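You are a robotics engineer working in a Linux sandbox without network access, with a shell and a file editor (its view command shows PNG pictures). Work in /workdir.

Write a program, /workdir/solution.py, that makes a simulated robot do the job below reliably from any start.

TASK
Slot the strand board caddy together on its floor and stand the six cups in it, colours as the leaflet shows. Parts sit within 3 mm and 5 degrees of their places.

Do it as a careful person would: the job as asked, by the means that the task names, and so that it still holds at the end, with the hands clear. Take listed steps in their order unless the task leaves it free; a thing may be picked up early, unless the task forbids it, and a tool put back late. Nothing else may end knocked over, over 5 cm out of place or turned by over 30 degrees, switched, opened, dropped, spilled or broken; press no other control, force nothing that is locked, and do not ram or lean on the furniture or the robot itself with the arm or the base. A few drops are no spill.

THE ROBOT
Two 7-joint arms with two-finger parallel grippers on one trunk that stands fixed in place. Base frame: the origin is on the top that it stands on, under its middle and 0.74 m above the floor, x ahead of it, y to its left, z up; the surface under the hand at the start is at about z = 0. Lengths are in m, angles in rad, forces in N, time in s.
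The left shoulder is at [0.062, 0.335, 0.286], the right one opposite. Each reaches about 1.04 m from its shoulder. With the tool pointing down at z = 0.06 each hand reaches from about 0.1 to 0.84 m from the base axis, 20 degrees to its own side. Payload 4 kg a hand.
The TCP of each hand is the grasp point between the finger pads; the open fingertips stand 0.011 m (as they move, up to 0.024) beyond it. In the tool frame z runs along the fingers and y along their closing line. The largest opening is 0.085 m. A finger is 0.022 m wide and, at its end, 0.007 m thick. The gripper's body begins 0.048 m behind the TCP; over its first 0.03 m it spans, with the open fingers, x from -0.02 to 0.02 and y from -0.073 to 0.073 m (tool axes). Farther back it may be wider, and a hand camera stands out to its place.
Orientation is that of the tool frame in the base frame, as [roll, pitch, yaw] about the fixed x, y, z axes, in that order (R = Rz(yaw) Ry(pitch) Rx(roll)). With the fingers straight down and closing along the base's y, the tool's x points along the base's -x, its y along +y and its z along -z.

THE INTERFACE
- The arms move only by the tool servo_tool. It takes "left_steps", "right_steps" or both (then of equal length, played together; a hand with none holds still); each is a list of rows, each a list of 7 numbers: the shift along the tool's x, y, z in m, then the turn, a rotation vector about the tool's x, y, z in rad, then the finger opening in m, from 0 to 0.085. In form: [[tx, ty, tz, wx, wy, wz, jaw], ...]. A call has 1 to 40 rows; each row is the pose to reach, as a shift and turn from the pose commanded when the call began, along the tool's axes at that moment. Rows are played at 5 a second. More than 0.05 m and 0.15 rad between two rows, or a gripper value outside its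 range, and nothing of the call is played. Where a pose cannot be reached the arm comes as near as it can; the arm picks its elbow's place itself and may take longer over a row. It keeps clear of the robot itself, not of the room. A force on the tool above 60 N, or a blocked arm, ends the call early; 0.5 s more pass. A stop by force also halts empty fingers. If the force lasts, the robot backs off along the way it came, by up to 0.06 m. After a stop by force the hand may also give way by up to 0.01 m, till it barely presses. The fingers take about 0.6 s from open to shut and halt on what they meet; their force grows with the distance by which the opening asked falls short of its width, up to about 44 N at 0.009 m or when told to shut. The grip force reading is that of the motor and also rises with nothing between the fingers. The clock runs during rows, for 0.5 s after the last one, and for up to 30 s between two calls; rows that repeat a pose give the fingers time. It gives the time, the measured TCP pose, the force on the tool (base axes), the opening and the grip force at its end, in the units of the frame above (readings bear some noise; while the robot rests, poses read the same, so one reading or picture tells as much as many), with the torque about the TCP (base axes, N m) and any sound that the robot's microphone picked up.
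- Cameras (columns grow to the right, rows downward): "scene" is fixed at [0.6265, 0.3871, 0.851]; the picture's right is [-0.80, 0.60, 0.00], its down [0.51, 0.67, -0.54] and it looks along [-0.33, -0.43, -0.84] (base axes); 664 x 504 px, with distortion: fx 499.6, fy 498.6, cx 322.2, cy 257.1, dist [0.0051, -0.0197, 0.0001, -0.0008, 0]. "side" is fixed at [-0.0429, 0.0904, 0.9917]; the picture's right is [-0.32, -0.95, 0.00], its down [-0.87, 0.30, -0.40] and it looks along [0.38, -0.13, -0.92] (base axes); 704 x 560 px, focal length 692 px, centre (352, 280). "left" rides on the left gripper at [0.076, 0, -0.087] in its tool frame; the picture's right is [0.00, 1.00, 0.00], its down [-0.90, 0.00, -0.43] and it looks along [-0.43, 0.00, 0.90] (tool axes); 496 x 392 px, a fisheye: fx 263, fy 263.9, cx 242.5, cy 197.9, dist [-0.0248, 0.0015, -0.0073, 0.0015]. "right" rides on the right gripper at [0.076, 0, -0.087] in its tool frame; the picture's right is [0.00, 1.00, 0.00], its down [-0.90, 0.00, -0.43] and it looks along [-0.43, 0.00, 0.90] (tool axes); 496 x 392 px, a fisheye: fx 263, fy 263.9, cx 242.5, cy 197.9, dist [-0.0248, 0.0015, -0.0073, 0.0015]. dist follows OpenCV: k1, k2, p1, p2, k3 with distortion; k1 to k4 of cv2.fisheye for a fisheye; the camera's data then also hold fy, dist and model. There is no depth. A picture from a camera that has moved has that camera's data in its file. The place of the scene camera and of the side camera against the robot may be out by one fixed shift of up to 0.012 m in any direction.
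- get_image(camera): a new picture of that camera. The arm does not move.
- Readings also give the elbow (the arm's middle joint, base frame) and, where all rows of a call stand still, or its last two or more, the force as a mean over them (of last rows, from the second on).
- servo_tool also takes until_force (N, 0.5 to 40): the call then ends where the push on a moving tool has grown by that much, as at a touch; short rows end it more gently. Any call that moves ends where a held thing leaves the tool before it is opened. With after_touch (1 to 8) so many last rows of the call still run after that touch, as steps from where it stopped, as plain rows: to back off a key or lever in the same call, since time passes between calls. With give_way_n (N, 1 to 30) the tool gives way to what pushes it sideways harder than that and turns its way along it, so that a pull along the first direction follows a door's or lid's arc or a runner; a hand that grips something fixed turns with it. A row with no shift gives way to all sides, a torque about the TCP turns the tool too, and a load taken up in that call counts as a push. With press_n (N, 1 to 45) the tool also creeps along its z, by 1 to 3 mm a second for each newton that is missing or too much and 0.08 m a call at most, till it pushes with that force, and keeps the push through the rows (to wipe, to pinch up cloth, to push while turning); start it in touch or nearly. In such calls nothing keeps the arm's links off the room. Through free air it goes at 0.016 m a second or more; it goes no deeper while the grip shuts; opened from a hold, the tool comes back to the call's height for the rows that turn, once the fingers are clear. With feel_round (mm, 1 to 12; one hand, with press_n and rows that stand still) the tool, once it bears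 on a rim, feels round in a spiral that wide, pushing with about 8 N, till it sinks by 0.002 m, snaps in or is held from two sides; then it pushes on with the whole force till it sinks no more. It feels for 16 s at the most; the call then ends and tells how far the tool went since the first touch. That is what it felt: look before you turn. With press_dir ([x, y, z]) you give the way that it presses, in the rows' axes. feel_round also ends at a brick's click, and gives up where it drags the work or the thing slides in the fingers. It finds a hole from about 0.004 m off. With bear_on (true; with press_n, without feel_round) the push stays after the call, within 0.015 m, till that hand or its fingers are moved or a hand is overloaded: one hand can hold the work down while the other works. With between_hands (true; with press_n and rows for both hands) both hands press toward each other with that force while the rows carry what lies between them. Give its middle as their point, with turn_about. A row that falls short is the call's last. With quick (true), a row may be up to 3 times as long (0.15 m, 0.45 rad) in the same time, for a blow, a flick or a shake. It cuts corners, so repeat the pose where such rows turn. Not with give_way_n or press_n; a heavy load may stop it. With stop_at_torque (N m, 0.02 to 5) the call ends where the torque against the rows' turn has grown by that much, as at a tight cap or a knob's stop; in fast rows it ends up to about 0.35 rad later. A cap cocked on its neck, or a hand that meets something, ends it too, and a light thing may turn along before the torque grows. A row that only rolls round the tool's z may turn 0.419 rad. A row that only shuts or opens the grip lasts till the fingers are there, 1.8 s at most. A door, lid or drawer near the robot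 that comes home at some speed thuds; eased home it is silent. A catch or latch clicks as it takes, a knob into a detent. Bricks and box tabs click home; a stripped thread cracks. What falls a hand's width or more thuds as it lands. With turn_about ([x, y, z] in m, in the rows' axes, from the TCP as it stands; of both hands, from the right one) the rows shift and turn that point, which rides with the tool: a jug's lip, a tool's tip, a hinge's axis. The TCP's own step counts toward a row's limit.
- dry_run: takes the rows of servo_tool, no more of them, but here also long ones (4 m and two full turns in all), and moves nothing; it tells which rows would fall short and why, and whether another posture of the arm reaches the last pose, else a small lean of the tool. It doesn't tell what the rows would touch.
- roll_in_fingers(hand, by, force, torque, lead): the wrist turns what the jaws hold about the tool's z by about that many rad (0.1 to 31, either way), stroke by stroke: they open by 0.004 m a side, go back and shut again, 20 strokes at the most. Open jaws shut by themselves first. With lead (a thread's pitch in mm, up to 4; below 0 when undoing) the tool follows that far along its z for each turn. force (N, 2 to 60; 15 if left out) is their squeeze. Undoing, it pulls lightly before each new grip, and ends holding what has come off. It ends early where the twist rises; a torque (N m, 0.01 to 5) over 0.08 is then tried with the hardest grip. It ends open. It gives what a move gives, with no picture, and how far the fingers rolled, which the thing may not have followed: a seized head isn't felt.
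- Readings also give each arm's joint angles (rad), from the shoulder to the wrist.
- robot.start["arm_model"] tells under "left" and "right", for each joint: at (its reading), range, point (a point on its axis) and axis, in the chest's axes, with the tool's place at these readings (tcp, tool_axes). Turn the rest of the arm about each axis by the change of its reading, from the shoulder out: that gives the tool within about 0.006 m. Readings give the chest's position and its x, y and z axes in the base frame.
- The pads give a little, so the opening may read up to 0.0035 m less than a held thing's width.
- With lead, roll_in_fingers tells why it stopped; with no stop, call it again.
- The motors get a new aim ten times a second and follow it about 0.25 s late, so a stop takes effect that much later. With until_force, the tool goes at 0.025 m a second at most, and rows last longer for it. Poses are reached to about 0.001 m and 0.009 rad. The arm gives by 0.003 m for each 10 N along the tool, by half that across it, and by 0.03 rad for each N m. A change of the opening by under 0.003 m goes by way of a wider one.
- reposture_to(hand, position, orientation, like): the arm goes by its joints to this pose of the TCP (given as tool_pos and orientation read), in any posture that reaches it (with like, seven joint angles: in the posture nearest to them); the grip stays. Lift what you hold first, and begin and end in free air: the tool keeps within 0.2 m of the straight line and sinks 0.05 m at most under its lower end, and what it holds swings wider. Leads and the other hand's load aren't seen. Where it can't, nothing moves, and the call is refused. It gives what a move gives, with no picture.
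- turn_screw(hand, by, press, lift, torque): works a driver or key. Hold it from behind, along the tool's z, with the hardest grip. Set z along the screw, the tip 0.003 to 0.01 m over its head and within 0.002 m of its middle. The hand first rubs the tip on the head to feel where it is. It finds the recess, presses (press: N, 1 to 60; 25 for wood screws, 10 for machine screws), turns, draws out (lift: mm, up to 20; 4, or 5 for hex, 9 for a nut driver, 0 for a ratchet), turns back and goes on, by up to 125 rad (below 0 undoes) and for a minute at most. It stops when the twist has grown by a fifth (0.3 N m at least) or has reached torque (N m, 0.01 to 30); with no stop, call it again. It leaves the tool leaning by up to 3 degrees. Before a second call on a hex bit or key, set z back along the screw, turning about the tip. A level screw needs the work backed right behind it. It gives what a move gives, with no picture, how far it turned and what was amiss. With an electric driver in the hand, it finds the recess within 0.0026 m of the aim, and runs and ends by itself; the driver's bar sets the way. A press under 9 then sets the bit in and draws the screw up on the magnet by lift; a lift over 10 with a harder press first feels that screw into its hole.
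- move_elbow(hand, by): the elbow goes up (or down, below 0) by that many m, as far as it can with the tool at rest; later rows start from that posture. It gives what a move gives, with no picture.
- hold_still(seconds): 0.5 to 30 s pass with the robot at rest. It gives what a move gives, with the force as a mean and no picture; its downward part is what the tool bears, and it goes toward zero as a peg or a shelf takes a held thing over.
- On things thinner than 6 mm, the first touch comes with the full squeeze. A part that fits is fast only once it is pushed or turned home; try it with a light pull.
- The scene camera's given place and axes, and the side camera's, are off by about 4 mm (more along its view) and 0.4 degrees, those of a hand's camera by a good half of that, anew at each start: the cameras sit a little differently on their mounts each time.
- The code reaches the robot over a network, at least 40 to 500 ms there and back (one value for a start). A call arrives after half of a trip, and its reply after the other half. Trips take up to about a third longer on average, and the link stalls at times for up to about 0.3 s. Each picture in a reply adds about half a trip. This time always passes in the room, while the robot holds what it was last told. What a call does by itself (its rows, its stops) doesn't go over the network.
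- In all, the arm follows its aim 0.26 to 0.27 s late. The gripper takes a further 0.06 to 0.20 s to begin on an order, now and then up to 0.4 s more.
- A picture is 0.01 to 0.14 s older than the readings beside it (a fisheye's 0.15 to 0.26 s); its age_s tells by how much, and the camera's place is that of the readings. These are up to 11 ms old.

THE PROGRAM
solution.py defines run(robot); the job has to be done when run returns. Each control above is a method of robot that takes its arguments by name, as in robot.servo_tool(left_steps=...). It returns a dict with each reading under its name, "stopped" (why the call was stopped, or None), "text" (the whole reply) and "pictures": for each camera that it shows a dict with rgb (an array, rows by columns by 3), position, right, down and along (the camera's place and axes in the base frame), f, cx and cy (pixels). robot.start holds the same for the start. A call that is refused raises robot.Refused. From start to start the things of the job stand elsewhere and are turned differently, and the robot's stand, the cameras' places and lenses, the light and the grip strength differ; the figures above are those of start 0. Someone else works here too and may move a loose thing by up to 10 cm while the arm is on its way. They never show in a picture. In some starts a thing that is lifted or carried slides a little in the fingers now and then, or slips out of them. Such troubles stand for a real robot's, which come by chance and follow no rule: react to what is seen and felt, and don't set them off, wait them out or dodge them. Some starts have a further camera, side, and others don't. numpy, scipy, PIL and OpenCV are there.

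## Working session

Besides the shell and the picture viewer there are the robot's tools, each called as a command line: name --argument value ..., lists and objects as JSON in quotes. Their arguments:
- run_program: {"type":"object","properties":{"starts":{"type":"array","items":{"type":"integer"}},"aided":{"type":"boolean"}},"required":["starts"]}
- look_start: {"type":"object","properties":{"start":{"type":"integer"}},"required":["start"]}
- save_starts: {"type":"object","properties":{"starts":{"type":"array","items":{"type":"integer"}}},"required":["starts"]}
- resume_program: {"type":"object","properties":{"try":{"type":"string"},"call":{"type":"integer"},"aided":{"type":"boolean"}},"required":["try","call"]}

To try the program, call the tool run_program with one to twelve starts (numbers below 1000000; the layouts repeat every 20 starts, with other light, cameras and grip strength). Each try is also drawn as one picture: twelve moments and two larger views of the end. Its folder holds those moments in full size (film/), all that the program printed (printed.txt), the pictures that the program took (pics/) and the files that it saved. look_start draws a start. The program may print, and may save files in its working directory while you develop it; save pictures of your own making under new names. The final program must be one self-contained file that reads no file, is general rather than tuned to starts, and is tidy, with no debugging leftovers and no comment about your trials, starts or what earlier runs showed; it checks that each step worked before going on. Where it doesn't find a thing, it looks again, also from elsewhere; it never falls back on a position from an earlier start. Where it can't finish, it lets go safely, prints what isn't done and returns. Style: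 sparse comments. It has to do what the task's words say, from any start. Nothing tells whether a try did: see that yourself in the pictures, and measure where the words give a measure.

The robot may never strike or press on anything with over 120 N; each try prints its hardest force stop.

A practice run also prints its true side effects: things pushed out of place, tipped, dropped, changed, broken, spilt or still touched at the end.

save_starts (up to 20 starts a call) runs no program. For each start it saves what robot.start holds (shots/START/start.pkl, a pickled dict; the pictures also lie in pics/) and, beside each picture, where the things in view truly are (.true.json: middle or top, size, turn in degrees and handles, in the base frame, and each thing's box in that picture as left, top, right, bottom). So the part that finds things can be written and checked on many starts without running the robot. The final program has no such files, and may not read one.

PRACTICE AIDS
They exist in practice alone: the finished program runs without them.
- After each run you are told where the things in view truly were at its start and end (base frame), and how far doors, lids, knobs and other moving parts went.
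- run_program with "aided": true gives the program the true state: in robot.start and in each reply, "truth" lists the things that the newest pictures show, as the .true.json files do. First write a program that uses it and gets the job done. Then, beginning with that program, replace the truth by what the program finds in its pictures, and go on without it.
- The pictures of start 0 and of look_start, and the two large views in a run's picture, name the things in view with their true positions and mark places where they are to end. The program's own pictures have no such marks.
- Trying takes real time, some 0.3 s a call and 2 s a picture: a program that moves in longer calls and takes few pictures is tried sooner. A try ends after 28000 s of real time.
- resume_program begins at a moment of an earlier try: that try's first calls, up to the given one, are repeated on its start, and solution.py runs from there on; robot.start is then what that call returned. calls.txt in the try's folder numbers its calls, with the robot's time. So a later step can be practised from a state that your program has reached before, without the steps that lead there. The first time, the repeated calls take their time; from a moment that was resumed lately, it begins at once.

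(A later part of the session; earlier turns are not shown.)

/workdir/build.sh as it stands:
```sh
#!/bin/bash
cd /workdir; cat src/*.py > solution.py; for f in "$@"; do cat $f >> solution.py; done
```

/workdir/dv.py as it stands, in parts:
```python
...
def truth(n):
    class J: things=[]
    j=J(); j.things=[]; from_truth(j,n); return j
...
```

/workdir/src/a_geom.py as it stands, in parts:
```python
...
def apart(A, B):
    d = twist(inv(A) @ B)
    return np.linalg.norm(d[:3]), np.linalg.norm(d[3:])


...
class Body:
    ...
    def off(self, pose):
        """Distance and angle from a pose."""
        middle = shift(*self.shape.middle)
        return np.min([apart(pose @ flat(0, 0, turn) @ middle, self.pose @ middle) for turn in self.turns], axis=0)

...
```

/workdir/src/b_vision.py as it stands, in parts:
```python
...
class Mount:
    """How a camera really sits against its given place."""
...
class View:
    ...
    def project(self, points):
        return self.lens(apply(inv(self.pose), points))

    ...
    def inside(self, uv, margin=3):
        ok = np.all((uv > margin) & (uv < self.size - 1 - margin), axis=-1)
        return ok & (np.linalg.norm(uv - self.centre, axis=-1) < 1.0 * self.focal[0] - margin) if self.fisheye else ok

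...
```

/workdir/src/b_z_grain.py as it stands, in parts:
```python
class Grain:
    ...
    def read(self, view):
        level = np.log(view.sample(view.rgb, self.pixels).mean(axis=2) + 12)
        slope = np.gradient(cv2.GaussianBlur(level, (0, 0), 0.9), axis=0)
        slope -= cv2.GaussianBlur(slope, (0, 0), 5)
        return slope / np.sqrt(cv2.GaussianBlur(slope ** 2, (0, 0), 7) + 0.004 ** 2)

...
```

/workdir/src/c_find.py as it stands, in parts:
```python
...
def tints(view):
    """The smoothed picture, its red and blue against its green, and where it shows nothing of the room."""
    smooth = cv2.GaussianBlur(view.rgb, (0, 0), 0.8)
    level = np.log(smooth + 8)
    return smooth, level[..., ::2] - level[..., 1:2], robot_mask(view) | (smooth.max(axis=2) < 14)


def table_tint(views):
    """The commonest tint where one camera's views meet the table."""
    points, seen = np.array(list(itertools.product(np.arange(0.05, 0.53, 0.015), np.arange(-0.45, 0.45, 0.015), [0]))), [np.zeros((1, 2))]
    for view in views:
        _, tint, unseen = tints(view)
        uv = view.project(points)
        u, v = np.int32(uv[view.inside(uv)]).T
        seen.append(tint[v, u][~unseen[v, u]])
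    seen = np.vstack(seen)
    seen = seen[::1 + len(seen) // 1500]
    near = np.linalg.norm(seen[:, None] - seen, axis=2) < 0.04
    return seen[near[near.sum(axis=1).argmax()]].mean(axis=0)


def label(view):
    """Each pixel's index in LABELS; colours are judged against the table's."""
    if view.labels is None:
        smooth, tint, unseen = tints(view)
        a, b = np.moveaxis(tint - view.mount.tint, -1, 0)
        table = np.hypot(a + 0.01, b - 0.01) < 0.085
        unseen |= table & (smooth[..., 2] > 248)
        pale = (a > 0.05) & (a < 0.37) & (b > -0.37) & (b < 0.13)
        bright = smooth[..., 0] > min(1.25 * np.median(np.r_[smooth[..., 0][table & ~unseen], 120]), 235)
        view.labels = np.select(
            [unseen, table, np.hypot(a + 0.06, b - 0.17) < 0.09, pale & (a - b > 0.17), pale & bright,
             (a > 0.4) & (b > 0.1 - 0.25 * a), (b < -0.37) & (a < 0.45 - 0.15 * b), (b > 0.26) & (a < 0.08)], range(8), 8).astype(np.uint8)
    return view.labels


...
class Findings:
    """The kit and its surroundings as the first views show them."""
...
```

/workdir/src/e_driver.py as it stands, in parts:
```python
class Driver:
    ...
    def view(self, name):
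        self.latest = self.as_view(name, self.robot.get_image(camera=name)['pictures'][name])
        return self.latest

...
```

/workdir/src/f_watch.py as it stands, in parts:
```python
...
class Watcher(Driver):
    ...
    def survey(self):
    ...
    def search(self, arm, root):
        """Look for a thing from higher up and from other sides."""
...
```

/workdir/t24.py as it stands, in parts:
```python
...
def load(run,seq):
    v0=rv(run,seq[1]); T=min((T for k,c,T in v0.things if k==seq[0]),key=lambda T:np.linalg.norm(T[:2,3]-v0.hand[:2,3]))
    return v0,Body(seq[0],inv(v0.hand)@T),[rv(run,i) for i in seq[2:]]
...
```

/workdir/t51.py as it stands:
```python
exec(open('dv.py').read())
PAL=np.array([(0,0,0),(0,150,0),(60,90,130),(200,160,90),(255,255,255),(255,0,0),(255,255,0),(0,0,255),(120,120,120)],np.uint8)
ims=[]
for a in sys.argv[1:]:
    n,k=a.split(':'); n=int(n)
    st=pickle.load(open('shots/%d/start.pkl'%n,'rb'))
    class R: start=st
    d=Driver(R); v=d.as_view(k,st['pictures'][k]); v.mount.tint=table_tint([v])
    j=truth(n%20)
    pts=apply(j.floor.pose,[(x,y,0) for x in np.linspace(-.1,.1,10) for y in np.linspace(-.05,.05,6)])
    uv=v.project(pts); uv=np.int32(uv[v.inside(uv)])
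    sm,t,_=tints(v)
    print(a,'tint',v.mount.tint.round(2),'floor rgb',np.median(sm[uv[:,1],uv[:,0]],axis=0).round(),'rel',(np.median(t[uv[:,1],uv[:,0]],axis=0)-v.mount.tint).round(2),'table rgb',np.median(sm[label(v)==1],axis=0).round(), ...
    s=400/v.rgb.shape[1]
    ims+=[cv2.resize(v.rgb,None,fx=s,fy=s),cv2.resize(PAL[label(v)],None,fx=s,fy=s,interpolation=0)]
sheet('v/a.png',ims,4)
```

```bash
cd /workdir; python - <<'E'
p='src/c_find.py'; s=open(p).read()
old=s[s.index("        table = np.hypot(a + 0.01"):s.index("    return view.labels\n")]
new='''        table, red = np.hypot(a + 0.01, b - 0.01) < 0.085, smooth[..., 0]
        glare = (red > 244) & (a < 0.37) & (b > -0.37)
        usual, brightest = np.percentile(np.r_[red[table & ~unseen & ~glare], 120], (50, 90))
        unseen |= glare & (brightest > 225)
        pale = (a > 0.05) & (a < 0.37) & (b > -0.37) & (b < 0.13)
        view.labels = np.select(
            [unseen, table & ~glare, (np.hypot(a + 0.06, b - 0.17) < 0.09) & ~glare, pale & (a - b > 0.17), glare | pale & (red > 1.25 * usual),
             (a > 0.4) & (b > 0.1 - 0.25 * a), (b < -0.37) & (a < 0.45 - 0.15 * b), (b > 0.26) & (a < 0.08)], range(8), 8).astype(np.uint8)
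'''
s=s.replace(old,new)
s=s.replace('''        _, tint, unseen = tints(view)
        uv = view.project(points)
        u, v = np.int32(uv[view.inside(uv)]).T
        seen.append(tint[v, u][~unseen[v, u]])
''','''        smooth, tint, unseen = tints(view)
        uv = view.project(points)
        u, v = np.int32(uv[view.inside(uv)]).T
        seen.append(tint[v, u][~unseen[v, u] & (smooth[v, u].max(axis=1) < 248)])
''')
open(p,'w').write(s)
E
OMP_NUM_THREADS=1 python t51.py 35:left 67:right 117:right 84:left 128:left 96:left 74:left 54:left
```

```text
35:left tint [-0.05 -0.13] floor rgb [255. 255. 245.] rel [0.05 0.09] table rgb [156. 165. 143.] [ 0  0  0  0 60  0  0  0  0]
67:right tint [-0.03 -0.11] floor rgb [254. 253. 209.] rel [ 0.03 -0.07] table rgb [181. 188. 168.] [ 0  0  0 13 47  0  0  0  0]
117:right tint [-0.02 -0.19] floor rgb [255. 245. 201.] rel [ 0.06 -0.01] table rgb [167. 170. 140.] [ 0  0  0 10 49  0  0  0  0]
84:left tint [-0.21 -0.05] floor rgb [255. 255. 255.] rel [0.21 0.05] table rgb [180. 222. 213.] [ 0  0  0  0 60  0  0  0  0]
128:left tint [-0.11 -0.07] floor rgb [255. 255. 255.] rel [0.11 0.07] table rgb [175. 197. 184.] [ 0  0  0  0 60  0  0  0  0]
96:left tint [-0.07 -0.14] floor rgb [255. 255. 252.] rel [0.08 0.13] table rgb [141. 155. 133.] [ 0  0  0  0 54  0  0  0  0]
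74:left tint [-0.14 -0.01] floor rgb [255. 255. 255.] rel [0.14 0.01] table rgb [206. 240. 233.] [60  0  0  0  0  0  0  0  0]
54:left tint [-0.04 -0.08] floor rgb [236. 231. 229.] rel [0.06 0.07] table rgb [168. 179. 161.] [17  1  0  0 42  0  0  0  0]
```

View /workdir/v/a.png

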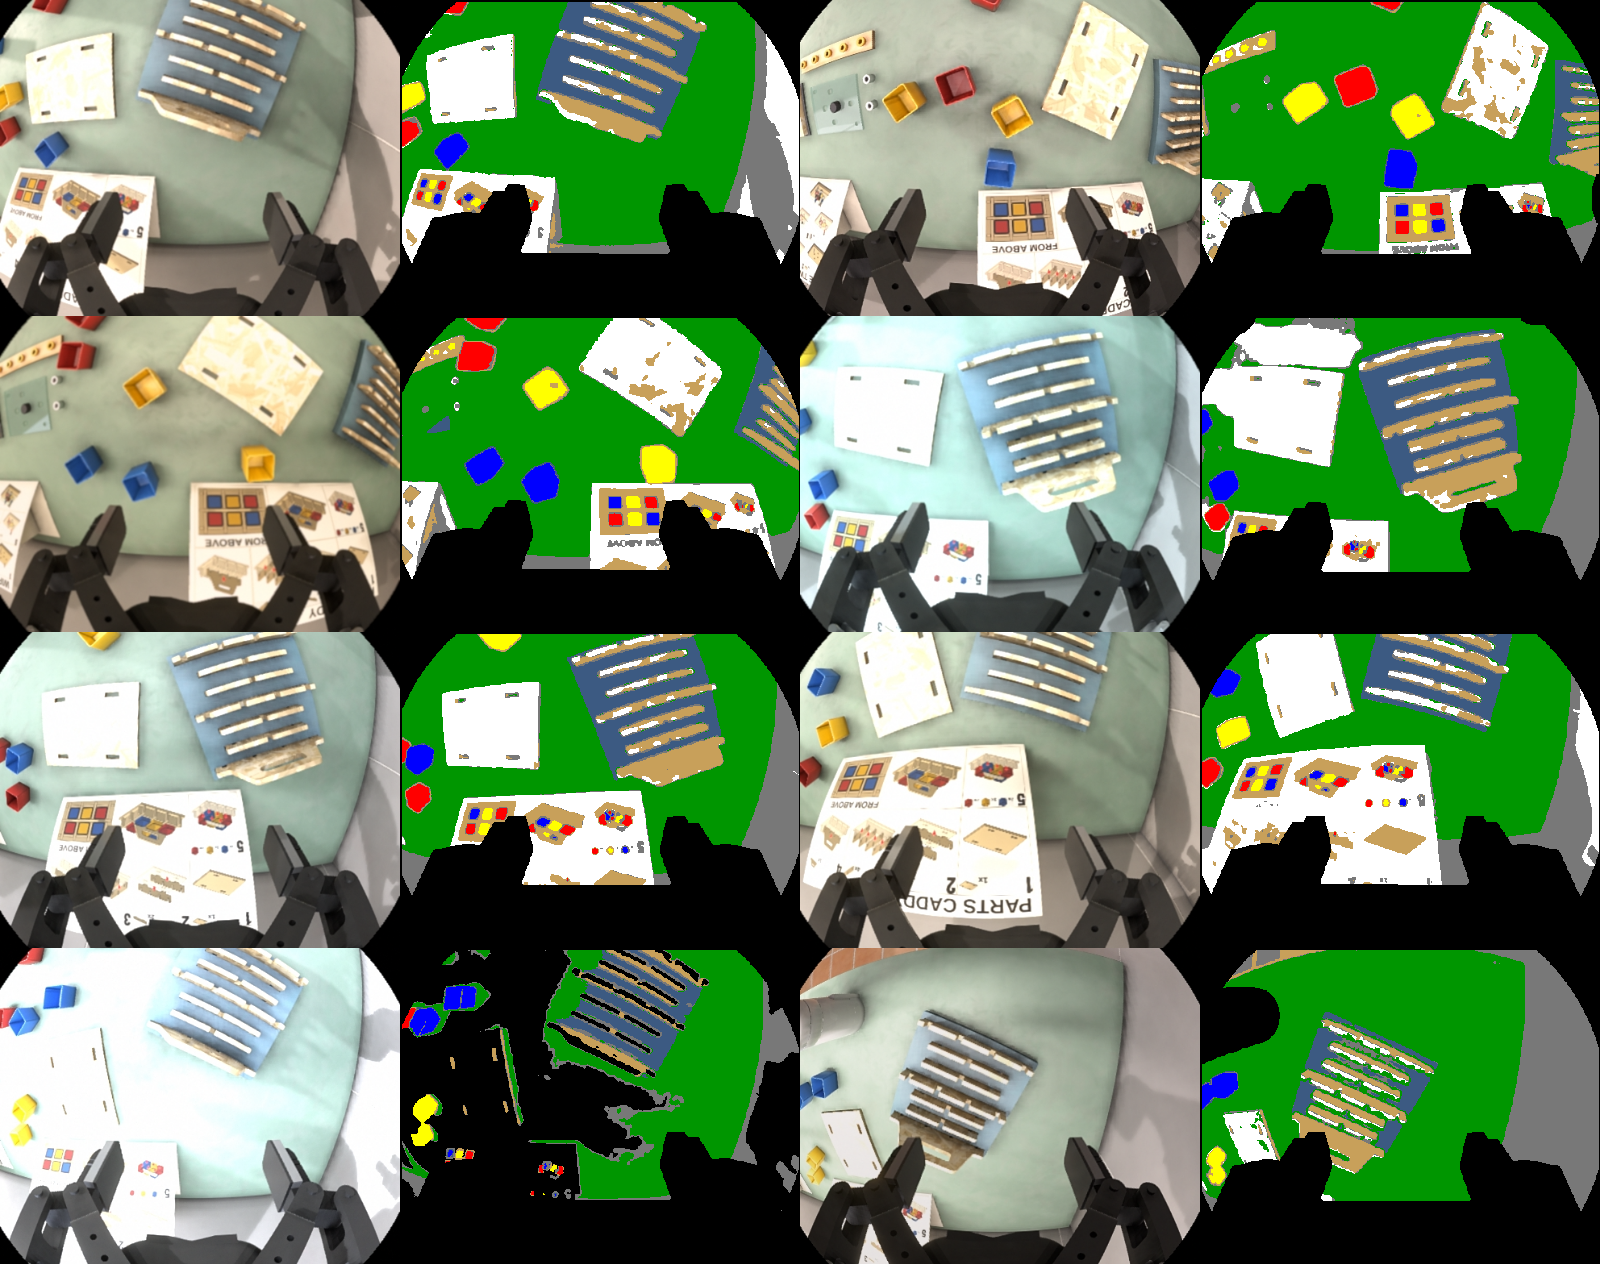

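```bash
cd /workdir; cat > t54.py <<'E'
exec(open('dv.py').read())
import re
def survey_views(f):
    out=[]; mounts={}
    for d in pickle.load(open(f,'rb')):
        key=(d['pic']['rgb'].shape,None if d['hand'] is None else tuple(np.round(d['tint'],4)))
        m=mounts.setdefault(key,Mount()); out.append(View(d['pic'],m,d['hand'],d['jaw'],d['links']))
    return out
for f in sorted(glob.glob('runs/0%s*/survey.pkl'%sys.argv[1])):
    n=int(re.search(r'start(\d+)',f)[1]); j=truth(n%20); F=Findings(survey_views(f))
    cups=max(min(np.linalg.norm(c.middle-t.middle) for t in j.cups if t.colour==c.colour) for c in F.cups)
    print(n,F.missing,''.join(c[0] for c in F.pattern or ''),'floor',np.round(F.floor.off(j.floor.pose)*1000),'rack',np.round(np.array(apart(F.rack.pose,j.rack.pose))*1000),'cups %.0f'%(cups*1000),len(F.leaflets),F.table.round(2),flush=True)
E
(OMP_NUM_THREADS=1 python t54.py 19 > o1.txt 2>&1 &  OMP_NUM_THREADS=1 python t54.py 20 > o2.txt 2>&1; wait); cat o1.txt o2.txt
```

```text
20 [] byrryb floor [1. 4.] rack [3. 2.] cups 4 2 [0.79 0.6 ]
21 [] byrryb floor [ 4. 10.] rack [8. 4.] cups 5 2 [0.74 0.58]
22 [] byrryb floor [3. 0.] rack [4. 2.] cups 11 2 [0.74 0.48]
23 [] byrryb floor [2. 6.] rack [ 2. 14.] cups 3 2 [0.8  0.45]
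24 [] byrryb floor [1. 5.] rack [6. 2.] cups 14 2 [0.81 0.43]
25 [] byrryb floor [ 5. 14.] rack [4. 1.] cups 6 2 [0.78 0.63]
26 [] byrryb floor [ 1. 15.] rack [5. 5.] cups 9 3 [0.68 0.48]
27 [] byrryb floor [ 3. 18.] rack [6. 5.] cups 7 2 [0.8  0.43]
28 [] byrryb floor [0. 8.] rack [8. 8.] cups 4 2 [0.8  0.65]
29 [] byrryb floor [1. 5.] rack [6. 8.] cups 3 2 [0.69 0.64]
30 [] byrryb floor [2. 7.] rack [ 4. 14.] cups 6 2 [0.79 0.52]
31 [] byrryb floor [3. 8.] rack [ 5. 11.] cups 3 2 [0.78 0.65]
32 [] byrryb floor [ 5. 16.] rack [8. 7.] cups 8 2 [0.7  0.48]
33 [] byrryb floor [3. 8.] rack [5. 9.] cups 4 2 [0.79 0.53]
34 [] byrryb floor [ 1. 17.] rack [ 3. 34.] cups 5 2 [0.78 0.83]
35 [] byrryb floor [ 0. 17.] rack [ 3. 14.] cups 3 3 [0.78 0.53]
36 [] byrryb floor [6. 2.] rack [ 6. 19.] cups 5 2 [0.7  0.55]
37 [] byrryb floor [4. 1.] rack [6. 9.] cups 4 2 [0.79 0.63]
38 [] byrryb floor [3. 2.] rack [2. 8.] cups 6 2 [0.79 0.42]
39 [] byrryb floor [3. 0.] rack [ 2. 11.] cups 5 2 [0.74 0.48]
```

```bash
cd /workdir; sed -i 's/len(F.leaflets),/[np.round(b.pose[:2,3],2).tolist() for b in F.leaflets],/' t54.py; OMP_NUM_THREADS=1 python t54.py 19_start26;  OMP_NUM_THREADS=1 python t54.py 20_start35; ./build.sh dev_tail.py
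```

```text
26 [] byrryb floor [ 1. 15.] rack [5. 5.] cups 9 [[0.47, -0.11], [0.47, -0.89], [0.49, 0.69]] [0.68 0.48]
35 [] byrryb floor [ 0. 17.] rack [ 3. 14.] cups 3 [[0.57, -0.12], [0.57, -0.81], [0.1, 0.67]] [0.78 0.53]
```

run_program --starts '[32,35,36,74,84,67,117,42,76,128]'

```text
start 32: the program ran to its end; ended at 1047 s after 366 calls; force stops 0; side effects: none; picture: runs/027_start32/film.png
truly, at the start (base frame, m): caddy floor middle [0.157, -0.149, 0.006], turned 178.0 degrees; caddy side middle [0.148, 0.085, 0.034], turned -75.0 degrees; caddy side middle [0.252, 0.113, 0.034], turned -75.0 degrees; cross board middle [0.183, 0.094, 0.028], turned -75.0 degrees; cross board middle [0.218, 0.104, 0.028], turned -75.0 degrees; cross board middle [0.287, 0.122, 0.028], turned -75.0 degrees; cross board middle [0.322, 0.132, 0.028], turned -75.0 degrees; handle board middle [0.357, 0.141, 0.066], turned -75.0 degrees; red parts cup middle [0.39, -0.15, 0.031], turned 149.0 degrees; red parts cup middle [0.411, -0.38, 0.031], turned -27.0 degrees; yellow parts cup middle [0.165, -0.344, 0.031], turned -99.0 degrees; yellow parts cup middle [0.38, -0.55, 0.031], turned 0.0 degrees; blue parts cup middle [0.174, -0.447, 0.031], turned 150.0 degrees; blue parts cup middle [0.275, -0.361, 0.031], turned -95.0 degrees; caddy leaflet middle [0.568, -0.115, 0.133], turned -92.0 degrees; spacer sleeve middle [0.285, -0.565, 0.011], turned -90.0 degrees
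truly, at the end (base frame, m): caddy floor middle [0.198, -0.154, 0.006], turned 178.0 degrees; caddy side middle [0.196, -0.217, 0.029], turned -2.0 degrees; caddy side middle [0.2, -0.091, 0.029], turned 178.0 degrees; cross board middle [0.166, -0.153, 0.034], turned -92.0 degrees; cross board middle [0.229, -0.155, 0.034], turned -92.0 degrees; cross board middle [0.292, -0.157, 0.034], turned -92.0 degrees; cross board middle [0.103, -0.151, 0.034], turned -92.0 degrees; handle board middle [0.198, -0.154, 0.072], turned -2.0 degrees; red parts cup middle [0.135, -0.183, 0.043], turned 88.0 degrees; red parts cup middle [0.262, -0.124, 0.043], turned -2.0 degrees; yellow parts cup middle [0.198, -0.185, 0.043], turned 88.0 degrees; yellow parts cup middle [0.2, -0.122, 0.043], turned 88.0 degrees; blue parts cup middle [0.259, -0.187, 0.043], turned 179.0 degrees; blue parts cup middle [0.137, -0.12, 0.043], turned -92.0 degrees; slotted board holder middle [0.253, 0.113, 0.011], turned -75.0 degrees; caddy leaflet middle [0.568, -0.115, 0.133], turned -92.0 degrees
The caddy is together and the six cups stand in it.

start 35: the program ran to its end; ended at 750 s after 298 calls; force stops 0; side effects: none; picture: runs/027_start35/film.png
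truly, at the start (base frame, m): caddy floor middle [0.354, -0.094, 0.006], turned -91.0 degrees; caddy side middle [0.225, 0.262, 0.034], turned -109.0 degrees; caddy side middle [0.327, 0.226, 0.034], turned -109.0 degrees; cross board middle [0.259, 0.25, 0.028], turned -109.0 degrees; cross board middle [0.293, 0.238, 0.028], turned -109.0 degrees; cross board middle [0.361, 0.214, 0.028], turned -109.0 degrees; cross board middle [0.395, 0.202, 0.028], turned -109.0 degrees; handle board middle [0.428, 0.19, 0.066], turned -109.0 degrees; red parts cup middle [0.164, -0.114, 0.031], turned 58.0 degrees; red parts cup middle [0.44, -0.305, 0.031], turned 114.0 degrees; yellow parts cup middle [0.353, -0.267, 0.031], turned 104.0 degrees; yellow parts cup middle [0.385, -0.399, 0.031], turned -178.0 degrees; blue parts cup middle [0.495, -0.144, 0.031], turned 123.0 degrees; blue parts cup middle [0.204, -0.345, 0.031], turned 170.0 degrees; caddy leaflet middle [0.664, -0.122, 0.133], turned -92.0 degrees; slotted board holder middle [0.327, 0.226, 0.011], turned -109.0 degrees
truly, at the end (base frame, m): caddy floor middle [0.353, -0.094, 0.006], turned -90.0 degrees; caddy side middle [0.289, -0.094, 0.029], turned -90.0 degrees; caddy side middle [0.415, -0.095, 0.029], turned -90.0 degrees; cross board middle [0.352, -0.189, 0.034], turned 180.0 degrees; cross board middle [0.352, -0.126, 0.034], turned 180.0 degrees; cross board middle [0.352, -0.063, 0.034], turned 180.0 degrees; cross board middle [0.353, 0.0, 0.034], turned 180.0 degrees; handle board middle [0.352, -0.094, 0.072], turned -90.0 degrees; red parts cup middle [0.384, -0.157, 0.043], turned 0.0 degrees; red parts cup middle [0.321, -0.032, 0.043], turned -180.0 degrees; yellow parts cup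 middle [0.385, -0.094, 0.043], turned 90.0 degrees; yellow parts cup middle [0.321, -0.094, 0.043], turned -90.0 degrees; blue parts cup middle [0.386, -0.032, 0.043], turned 180.0 degrees; blue parts cup middle [0.321, -0.157, 0.043], turned 0.0 degrees; caddy leaflet middle [0.664, -0.122, 0.133], turned -92.0 degrees; slotted board holder middle [0.327, 0.225, 0.011], turned -109.0 degrees
The caddy is together and the six cups stand in it.

start 36: the program ran to its end; ended at 1500 s after 552 calls; force stops 0; side effects: none; picture: runs/027_start36/film.png
truly, at the start (base frame, m): caddy floor middle [0.3, -0.071, 0.006], turned -167.0 degrees; caddy side middle [0.171, 0.23, 0.034], turned -104.0 degrees; caddy side middle [0.276, 0.204, 0.034], turned -104.0 degrees; cross board middle [0.206, 0.221, 0.028], turned -104.0 degrees; cross board middle [0.241, 0.213, 0.028], turned -104.0 degrees; cross board middle [0.311, 0.195, 0.028], turned -104.0 degrees; cross board middle [0.346, 0.187, 0.028], turned -104.0 degrees; handle board middle [0.381, 0.178, 0.066], turned -104.0 degrees; red parts cup middle [0.487, -0.376, 0.031], turned 136.0 degrees; red parts cup middle [0.005, -0.212, 0.031], turned 175.0 degrees; yellow parts cup middle [0.399, -0.244, 0.031], turned 12.0 degrees; yellow parts cup middle [0.41, -0.5, 0.031], turned -37.0 degrees; blue parts cup middle [0.276, -0.264, 0.031], turned 49.0 degrees; blue parts cup middle [0.079, -0.106, 0.031], turned 132.0 degrees; caddy leaflet middle [0.562, -0.034, 0.133], turned -88.0 degrees; spacer sleeve middle [0.285, -0.515, 0.011], turned -90.0 degrees
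truly, at the end (base frame, m): caddy floor middle [0.296, -0.07, 0.006], turned -166.0 degrees; caddy side middle [0.281, -0.009, 0.029], turned -166.0 degrees; caddy side middle [0.312, -0.131, 0.029], turned 14.0 degrees; cross board middle [0.387, -0.047, 0.034], turned -76.0 degrees; cross board middle [0.326, -0.062, 0.034], turned -76.0 degrees; cross board middle [0.265, -0.078, 0.034], turned -76.0 degrees; cross board middle [0.204, -0.093, 0.034], turned -76.0 degrees; handle board middle [0.296, -0.07, 0.072], turned -166.0 degrees; red parts cup middle [0.242, -0.115, 0.043], turned -166.0 degrees; red parts cup middle [0.35, -0.025, 0.043], turned -166.0 degrees; yellow parts cup middle [0.288, -0.04, 0.043], turned 14.0 degrees; yellow parts cup middle [0.303, -0.101, 0.043], turned 12.0 degrees; blue parts cup middle [0.364, -0.085, 0.043], turned 14.0 degrees; blue parts cup middle [0.226, -0.054, 0.043], turned -166.0 degrees; caddy leaflet middle [0.562, -0.034, 0.133], turned -88.0 degrees; slotted board holder middle [0.268, 0.205, 0.011], turned -103.0 degrees
The caddy is together and the six cups stand in it.

start 74: the program ran to its end; ended at 1326 s after 438 calls; force stops 0; side effects: none; picture: runs/027_start74/film.png
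truly, at the start (base frame, m): caddy floor middle [0.418, 0.238, 0.006], turned -177.0 degrees; caddy side middle [0.152, 0.629, 0.034], turned -117.0 degrees; caddy side middle [0.249, 0.58, 0.034], turned -117.0 degrees; cross board middle [0.184, 0.612, 0.028], turned -117.0 degrees; cross board middle [0.217, 0.596, 0.028], turned -117.0 degrees; cross board middle [0.281, 0.564, 0.028], turned -117.0 degrees; cross board middle [0.313, 0.548, 0.028], turned -117.0 degrees; handle board middle [0.345, 0.532, 0.066], turned -117.0 degrees; red parts cup middle [0.063, 0.123, 0.031], turned -99.0 degrees; red parts cup middle [0.209, 0.022, 0.031], turned 74.0 degrees; yellow parts cup middle [0.562, -0.028, 0.031], turned 1.0 degrees; yellow parts cup middle [0.471, 0.038, 0.031], turned 135.0 degrees; blue parts cup middle [0.239, 0.107, 0.031], turned 36.0 degrees; blue parts cup middle [0.211, 0.23, 0.031], turned -100.0 degrees; spacer sleeve middle [0.385, -0.115, 0.011], turned -90.0 degrees; spacer sleeve middle [0.33, -0.115, 0.011], turned -90.0 degrees
truly, at the end (base frame, m): caddy floor middle [0.427, 0.237, 0.006], turned -177.0 degrees; caddy side middle [0.43, 0.174, 0.029], turned -177.0 degrees; caddy side middle [0.423, 0.3, 0.029], turned -177.0 degrees; cross board middle [0.395, 0.235, 0.034], turned 93.0 degrees; cross board middle [0.458, 0.238, 0.034], turned 93.0 degrees; cross board middle [0.521, 0.242, 0.034], turned -87.0 degrees; cross board middle [0.332, 0.231, 0.034], turned 93.0 degrees; handle board middle [0.153, 0.63, 0.066], turned 63.0 degrees; red parts cup middle [0.063, 0.123, 0.031], turned -99.0 degrees; red parts cup middle [0.209, 0.022, 0.031], turned 74.0 degrees; yellow parts cup middle [0.562, -0.028, 0.031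], turned 1.0 degrees; yellow parts cup middle [0.471, 0.038, 0.031], turned 135.0 degrees; blue parts cup middle [0.239, 0.107, 0.031], turned 36.0 degrees; blue parts cup middle [0.211, 0.23, 0.031], turned -100.0 degrees; slotted board holder middle [0.249, 0.58, 0.011], turned -117.0 degrees
Stopped: the rack is not to be seen.
Not in place: handle board, yellow cup, yellow cup, blue cup, red cup, red cup, blue cup.

start 84: the program ran to its end; ended at 960 s after 325 calls; force stops 0; side effects: none; picture: runs/027_start84/film.png
truly, at the start (base frame, m): caddy floor middle [0.339, -0.183, 0.006], turned -103.0 degrees; caddy side middle [0.244, 0.091, 0.034], turned -73.0 degrees; caddy side middle [0.347, 0.123, 0.034], turned -73.0 degrees; cross board middle [0.278, 0.102, 0.028], turned -73.0 degrees; cross board middle [0.312, 0.113, 0.028], turned -73.0 degrees; cross board middle [0.381, 0.134, 0.028], turned -73.0 degrees; cross board middle [0.416, 0.145, 0.028], turned -73.0 degrees; handle board middle [0.45, 0.155, 0.066], turned -73.0 degrees; red parts cup middle [0.287, -0.53, 0.031], turned -53.0 degrees; red parts cup middle [0.581, -0.465, 0.031], turned 8.0 degrees; yellow parts cup middle [0.093, -0.188, 0.031], turned -104.0 degrees; yellow parts cup middle [0.161, -0.392, 0.031], turned -154.0 degrees; blue parts cup middle [0.48, -0.375, 0.031], turned -86.0 degrees; blue parts cup middle [0.323, -0.429, 0.031], turned 117.0 degrees; slotted board holder middle [0.347, 0.123, 0.011], turned -73.0 degrees; caddy leaflet middle [0.67, -0.192, 0.133], turned -91.0 degrees
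truly, at the end (base frame, m): caddy floor middle [0.34, -0.182, 0.006], turned -103.0 degrees; caddy side middle [0.401, -0.196, 0.029], turned -103.0 degrees; caddy side middle [0.278, -0.169, 0.029], turned -103.0 degrees; cross board middle [0.361, -0.091, 0.034], turned -13.0 degrees; cross board middle [0.347, -0.152, 0.034], turned -13.0 degrees; cross board middle [0.333, -0.214, 0.034], turned -13.0 degrees; cross board middle [0.319, -0.275, 0.034], turned -13.0 degrees; handle board middle [0.339, -0.183, 0.072], turned -103.0 degrees; red parts cup middle [0.358, -0.25, 0.043], turned -13.0 degrees; red parts cup middle [0.324, -0.114, 0.043], turned 77.0 degrees; yellow parts cup middle [0.309, -0.176, 0.043], turned -103.0 degrees; yellow parts cup middle [0.37, -0.189, 0.043], turned -103.0 degrees; blue parts cup middle [0.384, -0.128, 0.043], turned -12.0 degrees; blue parts cup middle [0.295, -0.236, 0.043], turned 167.0 degrees; caddy leaflet middle [0.67, -0.192, 0.133], turned -91.0 degrees; slotted board holder middle [0.347, 0.123, 0.011], turned -73.0 degrees
The caddy is together and the six cups stand in it.

start 67: the program ran to its end; ended at 867 s after 307 calls; force stops 0; side effects: none; picture: runs/027_start67/film.png
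truly, at the start (base frame, m): caddy floor middle [0.327, -0.161, 0.006], turned -20.0 degrees; caddy side middle [0.271, 0.106, 0.034], turned -82.0 degrees; caddy side middle [0.378, 0.122, 0.034], turned -82.0 degrees; cross board middle [0.307, 0.111, 0.028], turned -82.0 degrees; cross board middle [0.342, 0.116, 0.028], turned -82.0 degrees; cross board middle [0.414, 0.127, 0.028], turned -82.0 degrees; cross board middle [0.449, 0.132, 0.028], turned -82.0 degrees; handle board middle [0.485, 0.137, 0.066], turned -82.0 degrees; red parts cup middle [0.196, -0.375, 0.031], turned -28.0 degrees; red parts cup middle [0.359, -0.428, 0.031], turned 18.0 degrees; yellow parts cup middle [0.413, -0.338, 0.031], turned -149.0 degrees; yellow parts cup middle [0.381, -0.525, 0.031], turned -61.0 degrees; blue parts cup middle [0.515, -0.358, 0.031], turned 172.0 degrees; blue parts cup middle [0.08, -0.49, 0.031], turned 159.0 degrees; slotted board holder middle [0.378, 0.122, 0.011], turned -82.0 degrees; caddy leaflet middle [0.679, -0.19, 0.133], turned -89.0 degrees
truly, at the end (base frame, m): caddy floor middle [0.325, -0.162, 0.006], turned -19.0 degrees; caddy side middle [0.345, -0.103, 0.029], turned -19.0 degrees; caddy side middle [0.304, -0.222, 0.029], turned -19.0 degrees; cross board middle [0.235, -0.132, 0.034], turned -109.0 degrees; cross board middle [0.294, -0.152, 0.034], turned -109.0 degrees; cross board middle [0.354, -0.173, 0.034], turned -109.0 degrees; cross board middle [0.414, -0.193, 0.034], turned -109.0 degrees; handle board middle [0.324, -0.163, 0.072], turned -19.0 degrees; red parts cup middle [0.255, -0.172, 0.043], turned 162.0 degrees; red parts cup middle [0.396, -0.154, 0.043], turned 71.0 degrees; yellow parts cup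 middle [0.335, -0.133, 0.043], turned -109.0 degrees; yellow parts cup middle [0.315, -0.192, 0.043], turned -19.0 degrees; blue parts cup middle [0.276, -0.112, 0.043], turned -109.0 degrees; blue parts cup middle [0.374, -0.212, 0.043], turned -109.0 degrees; caddy leaflet middle [0.679, -0.19, 0.133], turned -89.0 degrees; slotted board holder middle [0.379, 0.123, 0.011], turned -82.0 degrees
The caddy is together and the six cups stand in it.

start 117: the program ran to its end; ended at 819 s after 314 calls; force stops 0; side effects: none; picture: runs/027_start117/film.png
truly, at the start (base frame, m): caddy floor middle [0.33, -0.015, 0.006], turned 59.0 degrees; caddy side middle [0.262, 0.365, 0.034], turned -108.0 degrees; caddy side middle [0.364, 0.332, 0.034], turned -108.0 degrees; cross board middle [0.296, 0.354, 0.028], turned -108.0 degrees; cross board middle [0.33, 0.343, 0.028], turned -108.0 degrees; cross board middle [0.399, 0.32, 0.028], turned -108.0 degrees; cross board middle [0.433, 0.309, 0.028], turned -108.0 degrees; handle board middle [0.467, 0.298, 0.066], turned -108.0 degrees; red parts cup middle [0.21, -0.328, 0.031], turned -42.0 degrees; red parts cup middle [0.294, -0.348, 0.031], turned 166.0 degrees; yellow parts cup middle [0.373, -0.212, 0.031], turned -58.0 degrees; yellow parts cup middle [0.512, -0.011, 0.031], turned 6.0 degrees; blue parts cup middle [0.55, -0.234, 0.031], turned -161.0 degrees; blue parts cup middle [0.512, -0.357, 0.031], turned 24.0 degrees; caddy leaflet middle [0.667, 0.071, 0.133], turned -91.0 degrees; slotted board holder middle [0.364, 0.332, 0.011], turned -108.0 degrees
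truly, at the end (base frame, m): caddy floor middle [0.331, -0.017, 0.006], turned 58.0 degrees; caddy side middle [0.277, 0.016, 0.029], turned -122.0 degrees; caddy side middle [0.383, -0.051, 0.029], turned -122.0 degrees; cross board middle [0.347, 0.01, 0.034], turned 148.0 degrees; cross board middle [0.313, -0.044, 0.034], turned 148.0 degrees; cross board middle [0.28, -0.097, 0.034], turned 148.0 degrees; cross board middle [0.381, 0.063, 0.034], turned 148.0 degrees; handle board middle [0.33, -0.017, 0.072], turned -122.0 degrees; red parts cup middle [0.337, 0.053, 0.043], turned -32.0 degrees; red parts cup middle [0.324, -0.086, 0.043], turned 148.0 degrees; yellow parts cup middle [0.357, -0.034, 0.043], turned -33.0 degrees; yellow parts cup middle [0.303, 0.0, 0.043], turned -32.0 degrees; blue parts cup middle [0.271, -0.054, 0.043], turned -122.0 degrees; blue parts cup middle [0.388, 0.019, 0.043], turned 58.0 degrees; caddy leaflet middle [0.667, 0.071, 0.133], turned -91.0 degrees
The caddy is together and the six cups stand in it.

start 42: the program ran to its end; ended at 766 s after 298 calls; force stops 0; side effects: none; picture: runs/027_start42/film.png
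truly, at the start (base frame, m): caddy floor middle [0.315, -0.15, 0.006], turned -90.0 degrees; caddy side middle [0.159, 0.162, 0.034], turned -87.0 degrees; caddy side middle [0.267, 0.168, 0.034], turned -87.0 degrees; cross board middle [0.195, 0.164, 0.028], turned -87.0 degrees; cross board middle [0.231, 0.166, 0.028], turned -87.0 degrees; cross board middle [0.303, 0.17, 0.028], turned -87.0 degrees; cross board middle [0.339, 0.173, 0.028], turned -87.0 degrees; handle board middle [0.375, 0.175, 0.066], turned -87.0 degrees; red parts cup middle [0.171, -0.203, 0.031], turned -60.0 degrees; red parts cup middle [0.254, -0.382, 0.031], turned -91.0 degrees; yellow parts cup middle [0.404, -0.523, 0.031], turned 57.0 degrees; yellow parts cup middle [0.267, -0.463, 0.031], turned -77.0 degrees; blue parts cup middle [0.444, -0.218, 0.031], turned 93.0 degrees; blue parts cup middle [0.457, -0.371, 0.031], turned -22.0 degrees; caddy leaflet middle [0.598, -0.088, 0.133], turned -92.0 degrees; spacer sleeve middle [0.335, -0.565, 0.011], turned -90.0 degrees
truly, at the end (base frame, m): caddy floor middle [0.316, -0.157, 0.006], turned -90.0 degrees; caddy side middle [0.253, -0.157, 0.029], turned -90.0 degrees; caddy side middle [0.379, -0.157, 0.029], turned -90.0 degrees; cross board middle [0.316, -0.126, 0.034], turned -180.0 degrees; cross board middle [0.316, -0.252, 0.034], turned -180.0 degrees; cross board middle [0.316, -0.189, 0.034], turned -180.0 degrees; cross board middle [0.316, -0.063, 0.034], turned -180.0 degrees; handle board middle [0.316, -0.157, 0.072], turned -90.0 degrees; red parts cup middle [0.285, -0.094, 0.043], turned -89.0 degrees; red parts cup middle [0.348, -0.22, 0.043], turned -90.0 degrees; yellow parts cup middle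 [0.347, -0.157, 0.043], turned 90.0 degrees; yellow parts cup middle [0.284, -0.157, 0.043], turned 0.0 degrees; blue parts cup middle [0.285, -0.219, 0.043], turned 90.0 degrees; blue parts cup middle [0.348, -0.095, 0.043], turned 0.0 degrees; caddy leaflet middle [0.598, -0.088, 0.133], turned -92.0 degrees; slotted board holder middle [0.267, 0.168, 0.011], turned -87.0 degrees
The caddy is together and the six cups stand in it.

start 76: the program ran to its end; ended at 866 s after 338 calls; force stops 0; side effects: none; picture: runs/027_start76/film.png
truly, at the start (base frame, m): caddy floor middle [0.3, -0.071, 0.006], turned -167.0 degrees; caddy side middle [0.171, 0.23, 0.034], turned -104.0 degrees; caddy side middle [0.276, 0.204, 0.034], turned -104.0 degrees; cross board middle [0.206, 0.221, 0.028], turned -104.0 degrees; cross board middle [0.241, 0.213, 0.028], turned -104.0 degrees; cross board middle [0.311, 0.195, 0.028], turned -104.0 degrees; cross board middle [0.346, 0.187, 0.028], turned -104.0 degrees; handle board middle [0.381, 0.178, 0.066], turned -104.0 degrees; red parts cup middle [0.487, -0.376, 0.031], turned 136.0 degrees; red parts cup middle [0.005, -0.212, 0.031], turned 175.0 degrees; yellow parts cup middle [0.399, -0.244, 0.031], turned 12.0 degrees; yellow parts cup middle [0.41, -0.5, 0.031], turned -37.0 degrees; blue parts cup middle [0.276, -0.264, 0.031], turned 49.0 degrees; blue parts cup middle [0.079, -0.106, 0.031], turned 132.0 degrees; caddy leaflet middle [0.562, -0.034, 0.133], turned -88.0 degrees; spacer sleeve middle [0.285, -0.515, 0.011], turned -90.0 degrees
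truly, at the end (base frame, m): caddy floor middle [0.307, -0.076, 0.006], turned -166.0 degrees; caddy side middle [0.293, -0.015, 0.029], turned -166.0 degrees; caddy side middle [0.323, -0.137, 0.029], turned -166.0 degrees; cross board middle [0.399, -0.054, 0.034], turned -76.0 degrees; cross board middle [0.338, -0.069, 0.034], turned -76.0 degrees; cross board middle [0.277, -0.084, 0.034], turned -76.0 degrees; cross board middle [0.216, -0.099, 0.034], turned -76.0 degrees; handle board middle [0.308, -0.076, 0.072], turned -166.0 degrees; red parts cup middle [0.254, -0.121, 0.043], turned -166.0 degrees; red parts cup middle [0.362, -0.03, 0.043], turned -166.0 degrees; yellow parts cup middle [0.315, -0.107, 0.043], turned 14.0 degrees; yellow parts cup middle [0.3, -0.045, 0.043], turned 14.0 degrees; blue parts cup middle [0.24, -0.06, 0.043], turned -167.0 degrees; blue parts cup middle [0.376, -0.091, 0.043], turned -166.0 degrees; caddy leaflet middle [0.562, -0.034, 0.133], turned -88.0 degrees; slotted board holder middle [0.276, 0.204, 0.011], turned -104.0 degrees
The caddy is together and the six cups stand in it.

start 128: the program ran to its end; ended at 829 s after 302 calls; force stops 0; side effects: none; picture: runs/027_start128/film.png
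truly, at the start (base frame, m): caddy floor middle [0.386, -0.038, 0.006], turned 86.0 degrees; caddy side middle [0.241, 0.257, 0.034], turned -69.0 degrees; caddy side middle [0.342, 0.296, 0.034], turned -69.0 degrees; cross board middle [0.275, 0.27, 0.028], turned -69.0 degrees; cross board middle [0.309, 0.283, 0.028], turned -69.0 degrees; cross board middle [0.376, 0.308, 0.028], turned -69.0 degrees; cross board middle [0.41, 0.321, 0.028], turned -69.0 degrees; handle board middle [0.443, 0.334, 0.066], turned -69.0 degrees; red parts cup middle [0.534, -0.29, 0.031], turned 157.0 degrees; red parts cup middle [0.401, -0.332, 0.031], turned 61.0 degrees; yellow parts cup middle [0.2, 0.014, 0.031], turned 37.0 degrees; yellow parts cup middle [0.053, -0.17, 0.031], turned 173.0 degrees; blue parts cup middle [0.429, -0.239, 0.031], turned 151.0 degrees; blue parts cup middle [0.096, -0.03, 0.031], turned 163.0 degrees; caddy leaflet middle [0.636, 0.078, 0.133], turned -87.0 degrees; slotted board holder middle [0.342, 0.296, 0.011], turned -69.0 degrees
truly, at the end (base frame, m): caddy floor middle [0.387, -0.042, 0.006], turned 86.0 degrees; caddy side middle [0.325, -0.038, 0.029], turned -94.0 degrees; caddy side middle [0.45, -0.046, 0.029], turned -94.0 degrees; cross board middle [0.381, -0.136, 0.034], turned 176.0 degrees; cross board middle [0.385, -0.073, 0.034], turned 176.0 degrees; cross board middle [0.39, -0.011, 0.034], turned 176.0 degrees; cross board middle [0.394, 0.052, 0.034], turned 176.0 degrees; handle board middle [0.388, -0.042, 0.072], turned -94.0 degrees; red parts cup middle [0.359, 0.022, 0.043], turned 177.0 degrees; red parts cup middle [0.415, -0.106, 0.043], turned 87.0 degrees; yellow parts cup middle [0.418, -0.045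, 0.043], turned 86.0 degrees; yellow parts cup middle [0.356, -0.04, 0.043], turned 176.0 degrees; blue parts cup middle [0.422, 0.018, 0.043], turned 176.0 degrees; blue parts cup middle [0.351, -0.103, 0.043], turned 177.0 degrees; caddy leaflet middle [0.636, 0.078, 0.133], turned -87.0 degrees; spacer sleeve middle [0.385, -0.415, 0.011], turned -90.0 degrees
The caddy is together and the six cups stand in it.
```

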